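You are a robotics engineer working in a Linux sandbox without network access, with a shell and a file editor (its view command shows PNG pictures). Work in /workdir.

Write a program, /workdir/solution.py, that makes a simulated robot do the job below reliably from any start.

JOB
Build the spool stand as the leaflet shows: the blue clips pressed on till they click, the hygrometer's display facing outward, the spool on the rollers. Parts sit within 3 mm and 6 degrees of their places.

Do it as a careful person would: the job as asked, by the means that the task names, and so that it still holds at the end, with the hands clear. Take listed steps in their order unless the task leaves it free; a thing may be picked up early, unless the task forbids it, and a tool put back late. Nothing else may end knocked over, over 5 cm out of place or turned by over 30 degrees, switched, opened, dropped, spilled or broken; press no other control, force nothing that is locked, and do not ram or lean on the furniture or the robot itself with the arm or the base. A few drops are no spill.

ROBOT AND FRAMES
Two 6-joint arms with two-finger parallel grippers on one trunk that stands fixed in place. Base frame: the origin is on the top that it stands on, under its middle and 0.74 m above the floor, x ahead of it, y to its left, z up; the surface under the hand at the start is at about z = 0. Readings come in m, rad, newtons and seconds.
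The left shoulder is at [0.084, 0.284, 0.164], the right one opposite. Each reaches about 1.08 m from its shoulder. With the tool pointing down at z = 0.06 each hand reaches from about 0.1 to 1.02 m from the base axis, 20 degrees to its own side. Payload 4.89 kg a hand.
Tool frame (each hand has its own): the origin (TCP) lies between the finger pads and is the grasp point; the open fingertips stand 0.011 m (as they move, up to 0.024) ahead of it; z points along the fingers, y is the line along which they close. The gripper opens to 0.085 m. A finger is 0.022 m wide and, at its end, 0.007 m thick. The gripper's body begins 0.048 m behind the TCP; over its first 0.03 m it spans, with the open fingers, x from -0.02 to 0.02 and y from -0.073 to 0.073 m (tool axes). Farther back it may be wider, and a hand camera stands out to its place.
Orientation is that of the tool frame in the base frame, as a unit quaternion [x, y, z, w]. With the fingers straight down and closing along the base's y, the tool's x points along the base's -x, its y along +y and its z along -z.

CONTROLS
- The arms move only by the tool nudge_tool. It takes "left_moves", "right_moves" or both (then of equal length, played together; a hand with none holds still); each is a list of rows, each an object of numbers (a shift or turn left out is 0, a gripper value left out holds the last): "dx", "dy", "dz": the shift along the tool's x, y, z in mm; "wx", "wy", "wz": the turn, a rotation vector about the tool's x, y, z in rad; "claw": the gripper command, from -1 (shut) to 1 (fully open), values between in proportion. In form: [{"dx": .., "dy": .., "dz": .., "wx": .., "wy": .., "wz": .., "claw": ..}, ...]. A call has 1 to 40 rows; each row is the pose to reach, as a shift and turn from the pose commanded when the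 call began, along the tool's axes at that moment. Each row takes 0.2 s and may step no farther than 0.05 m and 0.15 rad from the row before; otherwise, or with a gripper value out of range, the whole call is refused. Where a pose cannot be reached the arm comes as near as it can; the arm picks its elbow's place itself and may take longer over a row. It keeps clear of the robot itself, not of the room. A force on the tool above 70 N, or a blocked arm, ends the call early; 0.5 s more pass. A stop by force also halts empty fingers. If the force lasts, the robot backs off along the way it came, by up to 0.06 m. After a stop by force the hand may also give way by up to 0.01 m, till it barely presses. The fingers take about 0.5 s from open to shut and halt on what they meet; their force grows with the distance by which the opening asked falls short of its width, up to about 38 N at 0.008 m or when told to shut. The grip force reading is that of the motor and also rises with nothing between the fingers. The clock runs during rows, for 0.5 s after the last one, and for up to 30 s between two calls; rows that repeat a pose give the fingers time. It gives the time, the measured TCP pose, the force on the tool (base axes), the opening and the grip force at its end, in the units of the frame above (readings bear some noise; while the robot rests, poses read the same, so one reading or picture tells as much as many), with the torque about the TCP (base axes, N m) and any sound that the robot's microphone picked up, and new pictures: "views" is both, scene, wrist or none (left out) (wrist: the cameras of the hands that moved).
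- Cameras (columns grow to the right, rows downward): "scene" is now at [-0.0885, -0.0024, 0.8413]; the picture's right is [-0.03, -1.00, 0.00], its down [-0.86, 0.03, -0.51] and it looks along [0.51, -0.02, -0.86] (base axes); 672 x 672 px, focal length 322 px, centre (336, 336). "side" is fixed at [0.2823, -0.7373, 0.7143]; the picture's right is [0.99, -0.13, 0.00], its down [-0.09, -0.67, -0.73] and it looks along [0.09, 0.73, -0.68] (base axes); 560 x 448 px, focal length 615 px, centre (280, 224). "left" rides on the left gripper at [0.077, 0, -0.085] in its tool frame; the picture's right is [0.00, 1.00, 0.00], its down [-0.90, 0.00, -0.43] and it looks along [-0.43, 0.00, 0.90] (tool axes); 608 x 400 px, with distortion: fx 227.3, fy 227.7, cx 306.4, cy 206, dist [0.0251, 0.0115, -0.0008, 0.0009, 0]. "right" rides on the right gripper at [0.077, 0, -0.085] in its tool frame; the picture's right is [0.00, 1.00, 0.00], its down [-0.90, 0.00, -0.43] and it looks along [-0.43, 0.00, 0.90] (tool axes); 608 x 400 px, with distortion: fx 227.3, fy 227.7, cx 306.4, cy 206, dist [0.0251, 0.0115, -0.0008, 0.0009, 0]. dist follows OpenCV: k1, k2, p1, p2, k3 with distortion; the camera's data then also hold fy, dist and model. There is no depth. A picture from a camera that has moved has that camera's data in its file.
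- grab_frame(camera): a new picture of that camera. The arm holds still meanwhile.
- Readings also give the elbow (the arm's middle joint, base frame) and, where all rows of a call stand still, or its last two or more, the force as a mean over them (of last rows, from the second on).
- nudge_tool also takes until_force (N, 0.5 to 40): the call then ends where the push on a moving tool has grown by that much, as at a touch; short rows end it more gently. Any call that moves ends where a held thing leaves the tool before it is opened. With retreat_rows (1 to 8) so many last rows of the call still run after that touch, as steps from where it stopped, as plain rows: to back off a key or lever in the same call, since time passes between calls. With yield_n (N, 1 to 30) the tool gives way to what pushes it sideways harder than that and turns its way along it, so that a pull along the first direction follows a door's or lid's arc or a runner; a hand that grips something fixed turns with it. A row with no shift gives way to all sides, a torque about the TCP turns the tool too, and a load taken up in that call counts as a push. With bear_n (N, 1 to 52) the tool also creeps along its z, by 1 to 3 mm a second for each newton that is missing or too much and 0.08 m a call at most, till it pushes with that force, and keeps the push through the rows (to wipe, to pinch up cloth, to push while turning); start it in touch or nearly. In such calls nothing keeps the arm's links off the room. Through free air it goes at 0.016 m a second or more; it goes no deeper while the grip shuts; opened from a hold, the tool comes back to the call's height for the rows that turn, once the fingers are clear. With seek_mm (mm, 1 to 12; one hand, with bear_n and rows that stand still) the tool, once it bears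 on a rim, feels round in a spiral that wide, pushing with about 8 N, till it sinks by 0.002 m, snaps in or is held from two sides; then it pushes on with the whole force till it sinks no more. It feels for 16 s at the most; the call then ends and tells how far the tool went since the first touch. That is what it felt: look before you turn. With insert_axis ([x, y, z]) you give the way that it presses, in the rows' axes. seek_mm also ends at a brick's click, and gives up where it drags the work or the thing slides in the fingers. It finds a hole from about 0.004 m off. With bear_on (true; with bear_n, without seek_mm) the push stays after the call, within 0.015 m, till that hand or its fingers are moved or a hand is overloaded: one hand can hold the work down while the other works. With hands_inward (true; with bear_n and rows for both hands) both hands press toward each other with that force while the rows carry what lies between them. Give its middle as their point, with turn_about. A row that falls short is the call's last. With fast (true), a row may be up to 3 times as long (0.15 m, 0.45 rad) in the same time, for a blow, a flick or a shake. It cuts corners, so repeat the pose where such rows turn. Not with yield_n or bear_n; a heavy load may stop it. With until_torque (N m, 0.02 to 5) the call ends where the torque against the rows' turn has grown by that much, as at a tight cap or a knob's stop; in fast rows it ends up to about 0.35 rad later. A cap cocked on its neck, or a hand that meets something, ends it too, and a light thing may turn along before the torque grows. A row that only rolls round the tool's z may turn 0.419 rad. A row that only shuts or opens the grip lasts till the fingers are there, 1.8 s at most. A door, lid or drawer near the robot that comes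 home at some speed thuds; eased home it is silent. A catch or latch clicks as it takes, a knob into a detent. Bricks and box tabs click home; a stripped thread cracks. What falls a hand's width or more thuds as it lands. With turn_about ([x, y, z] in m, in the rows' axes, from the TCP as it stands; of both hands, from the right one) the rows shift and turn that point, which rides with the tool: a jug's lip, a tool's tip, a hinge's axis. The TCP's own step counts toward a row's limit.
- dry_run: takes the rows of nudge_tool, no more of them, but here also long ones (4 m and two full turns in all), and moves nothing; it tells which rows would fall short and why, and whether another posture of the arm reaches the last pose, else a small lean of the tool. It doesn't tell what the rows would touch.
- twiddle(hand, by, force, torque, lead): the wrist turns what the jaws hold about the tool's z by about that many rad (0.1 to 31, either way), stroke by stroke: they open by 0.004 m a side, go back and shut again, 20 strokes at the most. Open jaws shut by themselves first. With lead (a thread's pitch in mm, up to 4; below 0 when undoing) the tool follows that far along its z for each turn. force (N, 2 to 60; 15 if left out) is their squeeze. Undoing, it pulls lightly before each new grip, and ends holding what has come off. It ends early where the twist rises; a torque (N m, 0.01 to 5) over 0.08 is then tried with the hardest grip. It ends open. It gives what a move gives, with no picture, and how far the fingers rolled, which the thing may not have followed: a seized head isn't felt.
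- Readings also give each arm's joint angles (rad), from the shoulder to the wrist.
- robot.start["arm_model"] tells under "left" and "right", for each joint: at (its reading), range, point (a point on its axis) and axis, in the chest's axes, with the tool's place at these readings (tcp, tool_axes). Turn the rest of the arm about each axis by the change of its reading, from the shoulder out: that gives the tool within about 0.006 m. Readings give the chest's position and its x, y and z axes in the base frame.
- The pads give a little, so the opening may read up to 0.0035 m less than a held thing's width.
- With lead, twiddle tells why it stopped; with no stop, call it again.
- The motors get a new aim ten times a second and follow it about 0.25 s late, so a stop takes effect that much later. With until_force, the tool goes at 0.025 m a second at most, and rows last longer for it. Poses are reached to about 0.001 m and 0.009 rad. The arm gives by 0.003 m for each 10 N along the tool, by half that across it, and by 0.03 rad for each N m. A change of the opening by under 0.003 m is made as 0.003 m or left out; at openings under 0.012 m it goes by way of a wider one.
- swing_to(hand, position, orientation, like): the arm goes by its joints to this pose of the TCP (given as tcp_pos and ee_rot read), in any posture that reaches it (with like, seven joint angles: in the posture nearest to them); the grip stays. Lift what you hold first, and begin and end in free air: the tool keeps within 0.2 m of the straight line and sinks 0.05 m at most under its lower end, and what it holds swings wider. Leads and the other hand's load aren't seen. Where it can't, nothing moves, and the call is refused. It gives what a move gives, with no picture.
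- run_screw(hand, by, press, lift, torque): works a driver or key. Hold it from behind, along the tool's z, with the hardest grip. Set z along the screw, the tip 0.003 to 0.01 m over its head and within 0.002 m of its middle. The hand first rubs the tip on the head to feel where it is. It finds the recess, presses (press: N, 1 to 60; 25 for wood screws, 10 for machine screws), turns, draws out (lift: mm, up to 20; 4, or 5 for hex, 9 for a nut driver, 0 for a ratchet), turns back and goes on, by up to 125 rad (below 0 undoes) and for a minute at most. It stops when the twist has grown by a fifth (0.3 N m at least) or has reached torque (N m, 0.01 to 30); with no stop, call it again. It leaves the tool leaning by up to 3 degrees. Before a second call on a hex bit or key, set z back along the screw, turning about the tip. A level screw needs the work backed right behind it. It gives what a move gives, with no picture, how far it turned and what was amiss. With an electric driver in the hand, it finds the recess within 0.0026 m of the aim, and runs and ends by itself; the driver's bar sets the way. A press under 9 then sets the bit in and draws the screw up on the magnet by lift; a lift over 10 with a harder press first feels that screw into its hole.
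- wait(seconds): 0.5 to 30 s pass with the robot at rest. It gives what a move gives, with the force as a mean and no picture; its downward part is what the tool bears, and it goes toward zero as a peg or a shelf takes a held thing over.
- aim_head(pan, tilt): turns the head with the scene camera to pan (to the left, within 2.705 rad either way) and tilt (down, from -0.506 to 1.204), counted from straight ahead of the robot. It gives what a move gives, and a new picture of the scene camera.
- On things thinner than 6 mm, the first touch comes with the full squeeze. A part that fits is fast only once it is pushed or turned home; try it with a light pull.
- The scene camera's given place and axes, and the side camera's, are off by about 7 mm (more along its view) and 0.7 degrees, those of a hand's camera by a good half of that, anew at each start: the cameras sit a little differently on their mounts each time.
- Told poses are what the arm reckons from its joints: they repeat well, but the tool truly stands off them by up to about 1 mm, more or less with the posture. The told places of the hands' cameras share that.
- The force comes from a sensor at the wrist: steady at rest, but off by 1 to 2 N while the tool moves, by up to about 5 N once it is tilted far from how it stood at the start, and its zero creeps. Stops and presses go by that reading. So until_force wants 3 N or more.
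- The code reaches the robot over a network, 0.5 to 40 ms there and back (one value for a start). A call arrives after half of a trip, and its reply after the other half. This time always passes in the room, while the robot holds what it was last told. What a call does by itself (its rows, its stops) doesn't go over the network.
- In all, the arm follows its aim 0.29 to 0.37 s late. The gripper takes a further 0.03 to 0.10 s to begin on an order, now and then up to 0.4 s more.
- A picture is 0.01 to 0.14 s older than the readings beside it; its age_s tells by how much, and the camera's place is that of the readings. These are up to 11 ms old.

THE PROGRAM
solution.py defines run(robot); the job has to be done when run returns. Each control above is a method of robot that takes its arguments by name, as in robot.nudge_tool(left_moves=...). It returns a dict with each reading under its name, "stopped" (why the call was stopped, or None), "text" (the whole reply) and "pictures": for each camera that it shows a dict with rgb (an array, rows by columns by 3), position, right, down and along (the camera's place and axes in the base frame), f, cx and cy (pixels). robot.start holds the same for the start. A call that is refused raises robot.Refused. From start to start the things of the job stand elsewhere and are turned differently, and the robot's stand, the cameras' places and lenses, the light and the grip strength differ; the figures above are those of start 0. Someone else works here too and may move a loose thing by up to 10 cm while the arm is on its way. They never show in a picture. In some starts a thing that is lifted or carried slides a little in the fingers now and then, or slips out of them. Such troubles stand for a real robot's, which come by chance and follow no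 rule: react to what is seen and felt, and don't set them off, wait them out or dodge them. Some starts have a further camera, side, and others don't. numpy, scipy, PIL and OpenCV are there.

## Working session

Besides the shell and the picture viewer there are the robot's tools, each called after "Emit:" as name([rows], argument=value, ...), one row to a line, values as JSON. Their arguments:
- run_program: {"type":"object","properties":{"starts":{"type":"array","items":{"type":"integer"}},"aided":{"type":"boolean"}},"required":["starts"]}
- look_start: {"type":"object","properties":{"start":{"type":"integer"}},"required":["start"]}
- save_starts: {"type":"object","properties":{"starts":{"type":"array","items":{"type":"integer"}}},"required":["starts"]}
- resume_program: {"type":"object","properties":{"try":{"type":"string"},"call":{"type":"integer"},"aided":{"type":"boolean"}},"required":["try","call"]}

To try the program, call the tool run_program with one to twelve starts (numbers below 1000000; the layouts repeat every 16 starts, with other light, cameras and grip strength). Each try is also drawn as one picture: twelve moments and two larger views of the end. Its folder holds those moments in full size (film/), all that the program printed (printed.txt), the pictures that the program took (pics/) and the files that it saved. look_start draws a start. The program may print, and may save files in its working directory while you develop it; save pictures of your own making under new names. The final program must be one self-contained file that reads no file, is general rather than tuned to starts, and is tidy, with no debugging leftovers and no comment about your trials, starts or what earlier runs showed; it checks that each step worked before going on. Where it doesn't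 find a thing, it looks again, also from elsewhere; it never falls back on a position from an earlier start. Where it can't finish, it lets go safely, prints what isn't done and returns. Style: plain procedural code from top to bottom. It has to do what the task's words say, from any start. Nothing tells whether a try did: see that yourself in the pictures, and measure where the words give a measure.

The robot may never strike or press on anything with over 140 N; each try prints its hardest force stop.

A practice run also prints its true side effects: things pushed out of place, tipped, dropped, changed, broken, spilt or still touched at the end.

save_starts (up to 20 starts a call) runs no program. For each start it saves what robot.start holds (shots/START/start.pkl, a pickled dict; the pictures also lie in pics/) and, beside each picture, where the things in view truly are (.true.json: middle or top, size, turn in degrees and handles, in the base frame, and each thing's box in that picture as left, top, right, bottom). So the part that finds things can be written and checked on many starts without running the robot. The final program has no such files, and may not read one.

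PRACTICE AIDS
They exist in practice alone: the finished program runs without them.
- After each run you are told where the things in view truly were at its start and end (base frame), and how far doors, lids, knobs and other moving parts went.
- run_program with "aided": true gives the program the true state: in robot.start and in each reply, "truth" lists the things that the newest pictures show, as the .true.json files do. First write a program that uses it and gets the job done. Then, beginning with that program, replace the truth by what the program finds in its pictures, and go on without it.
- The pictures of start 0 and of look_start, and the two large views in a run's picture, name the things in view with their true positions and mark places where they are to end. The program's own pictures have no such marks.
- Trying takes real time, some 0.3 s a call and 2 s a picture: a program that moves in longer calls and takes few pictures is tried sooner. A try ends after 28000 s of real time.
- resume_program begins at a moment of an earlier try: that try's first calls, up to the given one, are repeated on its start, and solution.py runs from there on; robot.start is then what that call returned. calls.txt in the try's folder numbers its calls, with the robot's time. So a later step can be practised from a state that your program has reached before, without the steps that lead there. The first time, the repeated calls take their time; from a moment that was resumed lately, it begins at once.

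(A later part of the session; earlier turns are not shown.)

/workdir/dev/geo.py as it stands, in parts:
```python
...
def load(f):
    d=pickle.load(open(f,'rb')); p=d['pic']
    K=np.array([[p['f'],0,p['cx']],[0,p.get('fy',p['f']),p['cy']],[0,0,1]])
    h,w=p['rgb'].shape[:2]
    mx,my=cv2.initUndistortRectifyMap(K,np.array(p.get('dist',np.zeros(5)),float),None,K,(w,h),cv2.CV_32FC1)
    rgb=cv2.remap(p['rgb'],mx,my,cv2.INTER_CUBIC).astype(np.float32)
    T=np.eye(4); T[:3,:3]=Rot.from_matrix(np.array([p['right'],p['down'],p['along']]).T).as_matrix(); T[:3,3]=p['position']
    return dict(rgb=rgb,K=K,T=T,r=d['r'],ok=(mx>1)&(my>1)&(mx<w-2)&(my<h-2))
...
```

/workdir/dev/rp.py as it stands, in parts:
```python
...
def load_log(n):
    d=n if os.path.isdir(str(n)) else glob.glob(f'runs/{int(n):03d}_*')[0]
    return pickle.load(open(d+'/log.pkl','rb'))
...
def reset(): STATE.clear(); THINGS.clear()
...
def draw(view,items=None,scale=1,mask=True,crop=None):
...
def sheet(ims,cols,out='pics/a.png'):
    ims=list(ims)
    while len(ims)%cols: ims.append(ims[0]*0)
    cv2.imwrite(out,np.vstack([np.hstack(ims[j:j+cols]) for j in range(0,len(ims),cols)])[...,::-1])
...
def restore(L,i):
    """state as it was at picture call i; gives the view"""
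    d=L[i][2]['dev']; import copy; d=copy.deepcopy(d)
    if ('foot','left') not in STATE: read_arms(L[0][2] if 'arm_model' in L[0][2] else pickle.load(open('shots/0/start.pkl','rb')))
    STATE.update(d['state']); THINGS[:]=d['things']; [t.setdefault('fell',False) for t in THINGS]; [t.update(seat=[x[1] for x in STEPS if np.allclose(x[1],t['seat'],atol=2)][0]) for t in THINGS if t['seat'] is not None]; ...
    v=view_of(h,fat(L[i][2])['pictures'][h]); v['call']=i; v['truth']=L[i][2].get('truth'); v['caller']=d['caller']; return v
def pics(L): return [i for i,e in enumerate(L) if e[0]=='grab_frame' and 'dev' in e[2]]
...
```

```bash
cd /workdir && sed -n 60,191p src/p1_shapes.py; for d in runs/027_*; do echo $d; grep "injected" $d/dev.txt | cut -c1-120; done
```

```text
        rows.append(np.stack([spots, normal], 1)[(depth.max(1) < 0) & ~within(pieces, spots + 0.2 * normal)])
    return np.vstack(rows)


def shape(pieces, colour=None, grain=2.5, panels=(), ups=(Z,), grips=(), **more):
    """Describes a kind of thing.

    grain is the step in which it is searched for. A panel (middle and two half sides) is a patch that stands
    out from its face: a lighter or darker shade, or a display. ups are its axes that may point up at rest. A grip is a closing axis, the width across
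    it, the point that the pads should cover and a cost.
    """
    corners = np.vstack([piece["corners"] for piece in pieces])
    low, high = corners.min(0), corners.max(0)
    edges, faces, patches = [outer_edges(pieces, grain * 0.7)], face_samples(pieces, low, high), []
    for middle, u, v in np.array(panels, float):
        normal = unit(np.cross(u, v))
        loop = [middle + u + v, middle - u + v, middle - u - v, middle + u - v]
        edges += [edge_samples(loop[i - 1], loop[i], normal, normal, 2) for i in range(4) if more.get("sharp")]
        patches += [[middle + a * u + b * v, normal] for a in np.linspace(-0.85, 0.85, 7) for b in np.linspace(-0.85, 0.85, 7)]
        if more.get("display"):
            faces = faces[np.any(abs(faces[:, 0] - middle) > abs(u + v) + 0.5, axis=1)]
    return dict(pieces=pieces, colour=colour, grain=grain, ups=ups, grips=grips, corners=corners, low=low, high=high,
                middle=(low + high) / 2, radius=np.linalg.norm(high - low) / 2, edges=np.vstack(edges),
                faces=faces, patches=np.array(patches), **more)


def frame_pieces():
    lobes = ([(58, 38.5), (58, 49), (53, 54), (47.2, 54), (47.2, 38.5)],
             [(47.2, 38.5), (47.2, 48), (44.2, 44.7), (44.2, 38.5)],
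             [(32.8, 38.5), (32.8, 48), (35.8, 44.7), (35.8, 38.5)],
             [(16, 38.5), (27, 54), (32.8, 54), (32.8, 38.5)])
    return [block(116, 8, 0, 38.5)] + [prism([(s * x, z) for x, z in lobe], -4, 4) for lobe in lobes for s in (1, -1)]


def turned_pieces(count, *steps):
    """Discs along y, given as radius, start and end, with their mirror images."""
    spans = {(radius, *sorted((s * a, s * b))) for radius, a, b in steps for s in (1, -1)}
    return [prism(arc(radius, count), a, b) for radius, a, b in sorted(spans)]


POCKETS = [(0, 34, 116.5, 8.5), (0, -34, 116.5, 8.5), (-96, 0, 28.5, 52.5), (91, -30, 48.5, 14.5), (96, 24, 12.5, 20.5)]
ALL_UPS = (Z, Y, X, -Z, -Y, -X)
KINDS = {
    "leaflet": shape([prism([(-96, 0), (96, 0), (39, 265)], -210, 210)], "white", 9, flat=True),
    "board": shape([block(204, 232, 0, 18)]),
    "eye rest": shape([block(50, 50, 0, 14)]),
    "spool rest": shape([block(112, 72, 0, 20)]),
    "base": shape([block(240.6, 96.6, 0, 15.4)], "grey", 5, flat=True, sharp=True, shade=-1,
                  panels=[((x, y, 15.4), (a / 2, 0, 0), (0, b / 2, 0)) for x, y, a, b in POCKETS],
                  hollows=[block(a, b, 6, 99, x, y) for x, y, a, b in POCKETS]),
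    "frame": shape(frame_pieces(), "orange", ups=ALL_UPS, stands=6, grips=[(Y, 8, (0, 0, 27), 0), (Z, 38.5, (0, 0, 19.25), 20)]),
    "roller": shape(turned_pieces(24, (10.25, -25, 25), (12, 25, 29), (3.6, 29, 37.4)), "white", round=True, stands=14,
                    grips=[(X, 20.5, (0, 0, 0), 0)]),
    "clip": shape([block(21.8, 11.5, 0, 11.8), block(13.8, 7, -6.6, 0)], "blue", 1.5, ups=(Y, Z, X, -Z, -Y, -X),
                  grips=[(X, 22, (0, 0, 6), 0), (Y, 11.5, (0, 0, 6), 3), (Z, 18.5, (0, 0, 2.6), 8)]),
    "pod": shape([block(28, 52, 0, 44)], "green", 3, ups=ALL_UPS, shade=1,
                 panels=[((s * 14, 0, 26.5), (0, s * 22, 0), (0, 0, 13.5)) for s in (1, -1)]
                 + [((0, s * 26, 26.5), (-s * 9.5, 0, 0), (0, 0, 13.5)) for s in (1, -1)],
                 grips=[(X, 28, (0, 0, 28), 0), (Y, 52, (0, 0, 28), 3), (Z, 44, (0, 0, 22), 3)]),
    "hygrometer": shape([block(48, 14, 0, 38)], "black", ups=ALL_UPS, sharp=True, display=True,
                        panels=[((0, -7, 23.7), (19.6, 0, 0), (0, 0, 10.3))],
                        grips=[(Y, 14, (0, 0, 26), 0), (X, 48, (0, 0, 26), 3), (Z, 38, (0, 0, 19), 3)]),
    "eye": shape([prism([(-10, 0), (10, 0)] + arc(10, 11, 58, 180), -6, 6)], "yellow", ups=(Z, Y, X, -Y, -X), stands=6,
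                 grips=[(X, 20, (0, 0, 44), 0), (Y, 12, (0, 0, 44), 6)]),
    "spool": shape(turned_pieces(40, (58, -19, 19), (70, 19, 22)), "spool", 6, round=True, stands=14,
                   grips=[(Y, 44, (0, 0, 48), 0)]),
}

# The leaflet's steps: a kind of part, its place on the base, and how far above that place it meets the rim if it misses.
STEPS = ([("frame", pose((0, y, 6)), 10) for y in (34, -34)]
         + [("roller", pose((x, 0, 48)), 22) for x in (40, -40)]
         + [("clip", pose((x, y, 60)), 6.6) for y in (34, -34) for x in (40, -40)]
         + [("pod", pose((-96, 0, 6)), 10), ("hygrometer", pose((91, -30, 6)), 10),
            ("eye", pose((96, 24, 6)) @ spin(Z, 90), 10), ("spool", pose((0, 0, 116.8)), 28)])


def middle_of(kind, T):
    return apply(T, KINDS[kind]["middle"])


def floor_of(kind, T):
    return apply(T, KINDS[kind]["corners"])[:, 2].min()


def up_of(T):
    return max(ALL_UPS, key=lambda axis: T[2, :3] @ axis)


def resting(kind, up, yaw, spot, floor=0):
    T = spin(Z, yaw) @ (DOWN if up[2] < 0 else aligned(np.eye(4), up, Z))
    return pose((*(spot[:2] - middle_of(kind, T)[:2]), floor - floor_of(kind, T))) @ T


def twins(kind, T):
    """The poses in which the part is the same as at T."""
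    return [T] if kind == "hygrometer" else [T, T @ spin(Z, 180)]


def top_up(kind, T):
    """Rolls a round part's frame about its axis till its z is highest."""
    return T @ pose(turn=np.arctan2(T[2, 0], T[2, 2]) * Y) if KINDS[kind].get("round") else T


def add_thing(kind, T=None):
    THINGS.append({"kind": kind, "pose": T, "seat": None, "tried": [], "fell": False})
    return THINGS[-1]


def things(kind):
    return [thing for thing in THINGS if thing["kind"] == kind]


def others(*skip):
    """The things whose places are known, but for those given."""
    return [thing for thing in THINGS if thing["pose"] is not None and not any(thing is one for one in skip)]


def loads():
    return [STATE["load", hand]["part"] for hand in HANDS if STATE["load", hand]]


def riders(thing):
    """The parts that are seated on a thing."""
    return [part for part in THINGS if thing["kind"] == "base" and part["seat"] is not None]


def set_pose(thing, T):
    thing["pose"] = T
    for part in riders(thing):
        part["pose"] = None if T is None else T @ part["seat"]


runs/027_start1
345 TROUBLE x injected drop pod [ 463.3 -218.   285.8  -22.1   18.7    0.9]
453 TROUBLE x injected drop hygrometer [ 303.9  -38.    58.5 -153.4    0.2   -0.1]
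516 TROUBLE x injected drop eye [ 339.1 -264.8  205.6  138.1   -0.    -2.8]
runs/027_start10
424 TROUBLE x injected drop pod [ 250.8 -205.9   93.3 -145.3    0.4    0. ]
517 TROUBLE x injected drop hygrometer [ 198.8 -364.7   59.4  160.8    0.     0.3]
608 TROUBLE x injected drop eye [ 318.  -324.9   82.1 -151.2   -0.1    0. ]
668 TROUBLE x injected drop spool [ 352.2 -172.   187.3  -43.1    0.2    0.1]
runs/027_start2
334 TROUBLE x injected drop pod [ 332.3 -175.1  120.3  -75.5    0.1    0.2]
395 TROUBLE x injected drop hygrometer [177.5 -27.9 119.1 151.2  -0.9  -0.3]
runs/027_start3
367 TROUBLE x injected drop pod [333.7 104.9  65.7  94.7  -0.1  -0.1]
416 TROUBLE x injected drop hygrometer [ 328.  -148.1  127.3  -45.8    5.9   -8. ]
514 TROUBLE x injected drop eye [373.7 -85.   60.1   4.5   0.   -0.1]
556 TROUBLE x injected drop spool [ 450.6 -259.4  147.6   59.3    0.1   -0.1]
```

```bash
cd /workdir && cat > /tmp/d.py <<'E'
import glob,re,pickle,numpy as np,collections
N=collections.Counter(); runs=0
for d in sorted(glob.glob('runs/0[12][0-9]_*')):
    try: T=open(d+'/dev.txt').read().splitlines()
    except: continue
    if int(d[5:8])<16: continue
    L=None; out=[]; kind=None; inj=-99; picks=[]
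    for l in T:
        m=re.match(r'(\d+) (plan|inspect) (\w+)',l)
        if m: kind=m[3]
        if 'injected' in l: inj=int(l.split()[0])
        if 'picked' in l: p=int(l.split()[0]); picks.append(kind)
        if 'left the fingers' in l and int(l.split()[0])>inj+3:
            L=L or pickle.load(open(d+'/log.pkl','rb')); i=int(l.split()[0]); h='left' if 'left_moves' in L[i][1] else 'right'; r=L[i][2]
            out.append(f"#{len(picks)} {l.split()[3]} +{i-p} z{r[h+'_tcp_pos'][2]:.2f} dt{r['time_s']-L[p][2]['time_s']:.0f} t{r['time_s']:.0f}")
        m=re.match(r'\d+   felt (-?[\d.]+)',l)
        if m and float(m[1]): out.append(f"(#{len(picks)} {kind} slid {m[1]})")
    N.update(picks); runs+=1
    if out: print(d[5:],len(picks),' | '.join(out))
print(runs,N)
E
python3 /tmp/d.py
```

```text
017_start0 13 #13 clip +3 z0.12 dt7 t998
020_start6 13 #6 clip +2 z0.31 dt5 t467
020_start8 17 #7 clip +34 z0.09 dt72 t537 | #8 clip +2 z0.16 dt2 t603
020_start9 17 #7 clip +3 z0.15 dt6 t486 | #10 clip +2 z0.16 dt1 t712
021_start15 2 (#1 frame slid 12.3)
023_start16 13 #2 frame +4 z0.08 dt6 t195 | #7 clip +2 z0.17 dt2 t488
023_start17 12 (#10 hygrometer slid 5.7)
023_start29 8 (#2 frame slid 2.2)
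026_start30 18 #4 roller +2 z0.14 dt2 t304 | #8 clip +2 z0.25 dt5 t557 | (#15 pod slid 5.0)
026_start61 14 #8 clip +2 z0.23 dt7 t610 | (#11 pod slid 4.3)
027_start10 20 (#2 frame slid 6.9) | #8 clip +2 z0.12 dt2 t515 | #9 clip +2 z0.12 dt3 t566
43 Counter({'clip': 205, 'roller': 85, 'frame': 84, 'hygrometer': 49, 'pod': 41, 'eye': 35, 'spool': 32})
```

```bash
cd /workdir && cat > /tmp/v.py <<'E'
exec(open('/workdir/dev/rp.py').read())
import warnings; warnings.simplefilter('ignore')
ims=[]
for d,key,n in (('runs/027_start1','cannot be grasped',2),('runs/027_start2','cannot be grasped',2),('runs/027_start3','cannot be found',1),('runs/027_start10','cannot be found',1)):
    L=load_log(d); T=open(d+'/dev.txt').read().splitlines(); reset(); restore(L,pics(L)[0])
    i=int([l for l in T if (key if n==2 else 'spool left') in l][0].split()[0])
    P=[p for p in pics(L) if p<=i][-2:] if n==2 else [p for p in pics(L) if p>i][:1]
    for p in P: ims.append(draw(restore(L,p),mask=False))
    print(d,[l[:110] for l in T if int(l.split()[0]) in range(i-1,i+1) and 'best' not in l])
    del L
sheet(ims,2)
E
python3 /tmp/v.py
```

```text
runs/027_start1 ['543 inspect eye [ 208.  -286.2    6.    93.9   -0.    90. ] err [-0.1  0.1 -1. ] y-176.0 t89', '543 plan eye None', '543 detour None', '543 TROUBLE the eye cannot be grasped where it lies 0.81']
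runs/027_start2 ['511 inspect hygrometer [247.6 -63.6  45.6 163.9   0.   90. ] err [ 70.9 -25.4  22.6] y141.0 t90', '511 plan hygrometer None', '511 detour None', '511 TROUBLE the hygrometer cannot be grasped where it lies 0.52']
runs/027_start3 ['558 TROUBLE the spool left the fingers 0.88']
runs/027_start10 ['670 TROUBLE the spool left the fingers 0.82']
```

View /workdir/pics/a.png

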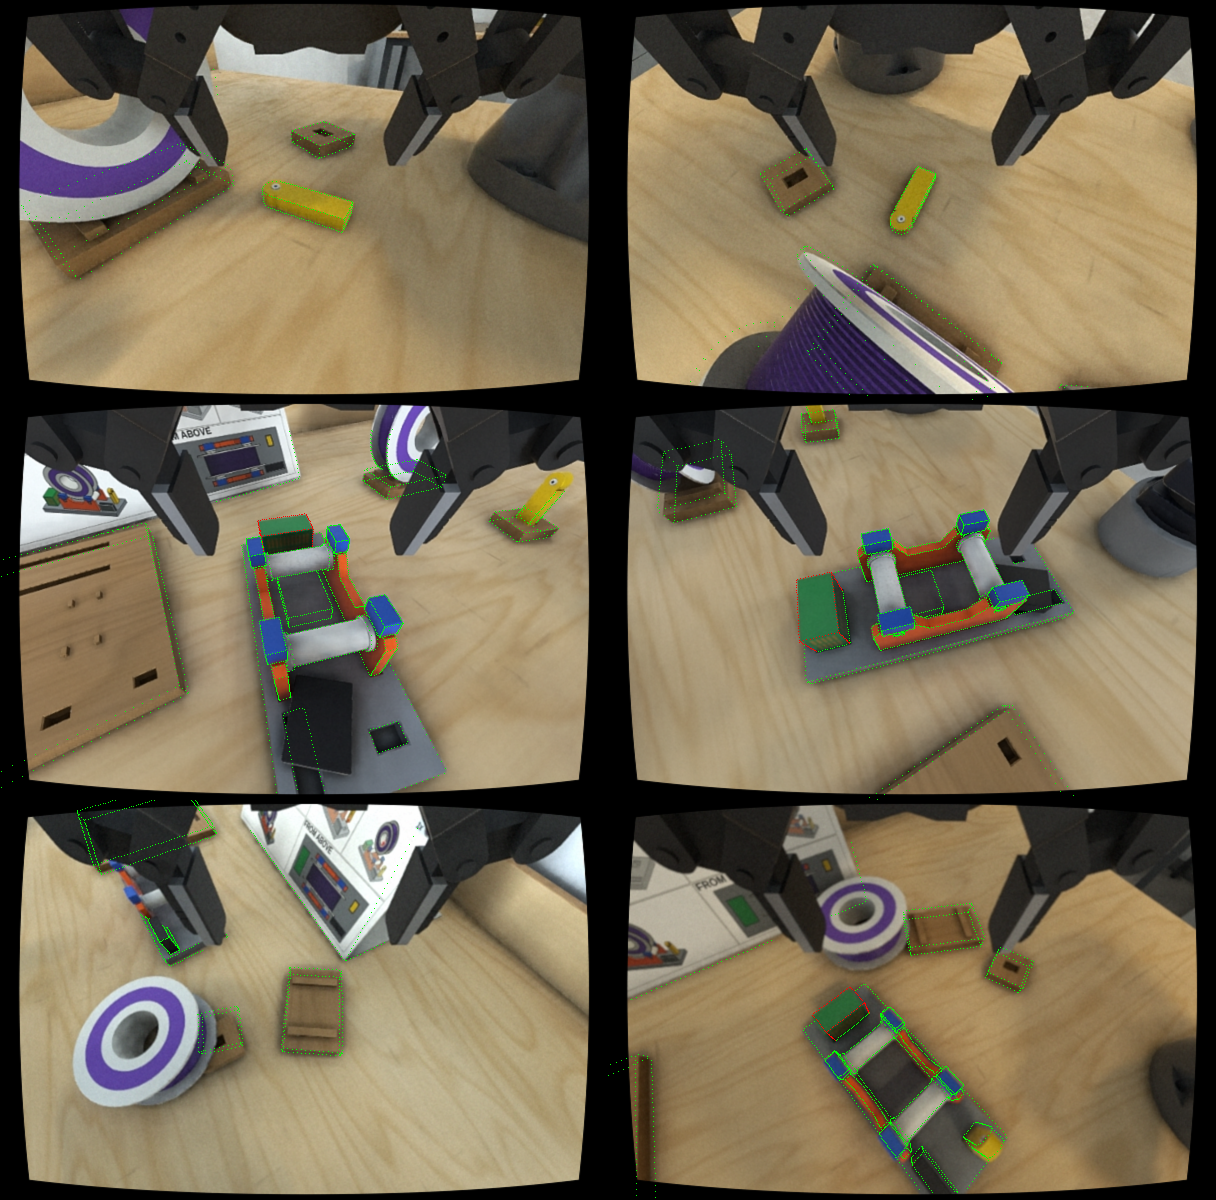

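```bash
cd /workdir && cat mk.sh && wc -l src/*.py && ls dev runs | head -150
```

```text
#!/bin/bash
# usage: mk.sh [extra dev files]  -> solution.py
cd /workdir; cat src/p*.py "$@" > solution.py; python3 -m py_compile solution.py
   98 src/p0_head.py
  191 src/p1_shapes.py
  130 src/p2_arm.py
  218 src/p3_move.py
  395 src/p4_vision.py
  183 src/p5_look.py
  114 src/p6_plan.py
  307 src/p7_job.py
 1636 total
dev:
C0.npy
C0left.npy
acc.py
cal0.py
cal1.py
ck.py
col.py
cz.py
dims.py
drop.py
e1.py
e10.py
e2.py
e3.py
e4.py
e5.py
e6.py
e7.py
e8.py
e9.py
ed.py
fit0.py
fit1.py
fit2.py
fz.py
geo.py
hy.py
ih.py
ih2.py
ih3.py
ih4.py
k0.py
lib0.py
lib1.py
mkres.py
mont.py
nw.py
o1.py
o2.py
pk.py
pl.py
pp.py
r1.py
rf.py
rp.py
rw.py
shp.py
sl.py
sm.sh
sv.py
t1.py
t2.py
t3.py
vh.py
vw.py
wrap.py

runs:
002_start1
003_start0
004_start0
004_start1
005_start0
006_start0
007_start0
008_start0
009_start0
010_start0
011_start0
012_start0
013_start0
014_start0
015_start0
015_start1
015_start2
016_start0
017_start0
018_start0
018_start3
019_start1
019_start2
019_start4
019_start5
020_start10
020_start11
020_start6
020_start7
020_start8
020_start9
021_start12
021_start13
021_start14
021_start15
021_start22
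021_start24
022_start15
023_start16
023_start17
023_start18
023_start19
023_start29
023_start31
024_start13
024_start15
024_start6
025_start20
025_start21
025_start23
025_start25
025_start26
025_start45
026_start27
026_start28
026_start30
026_start32
026_start33
026_start61
027_start1
027_start10
027_start2
027_start3
```

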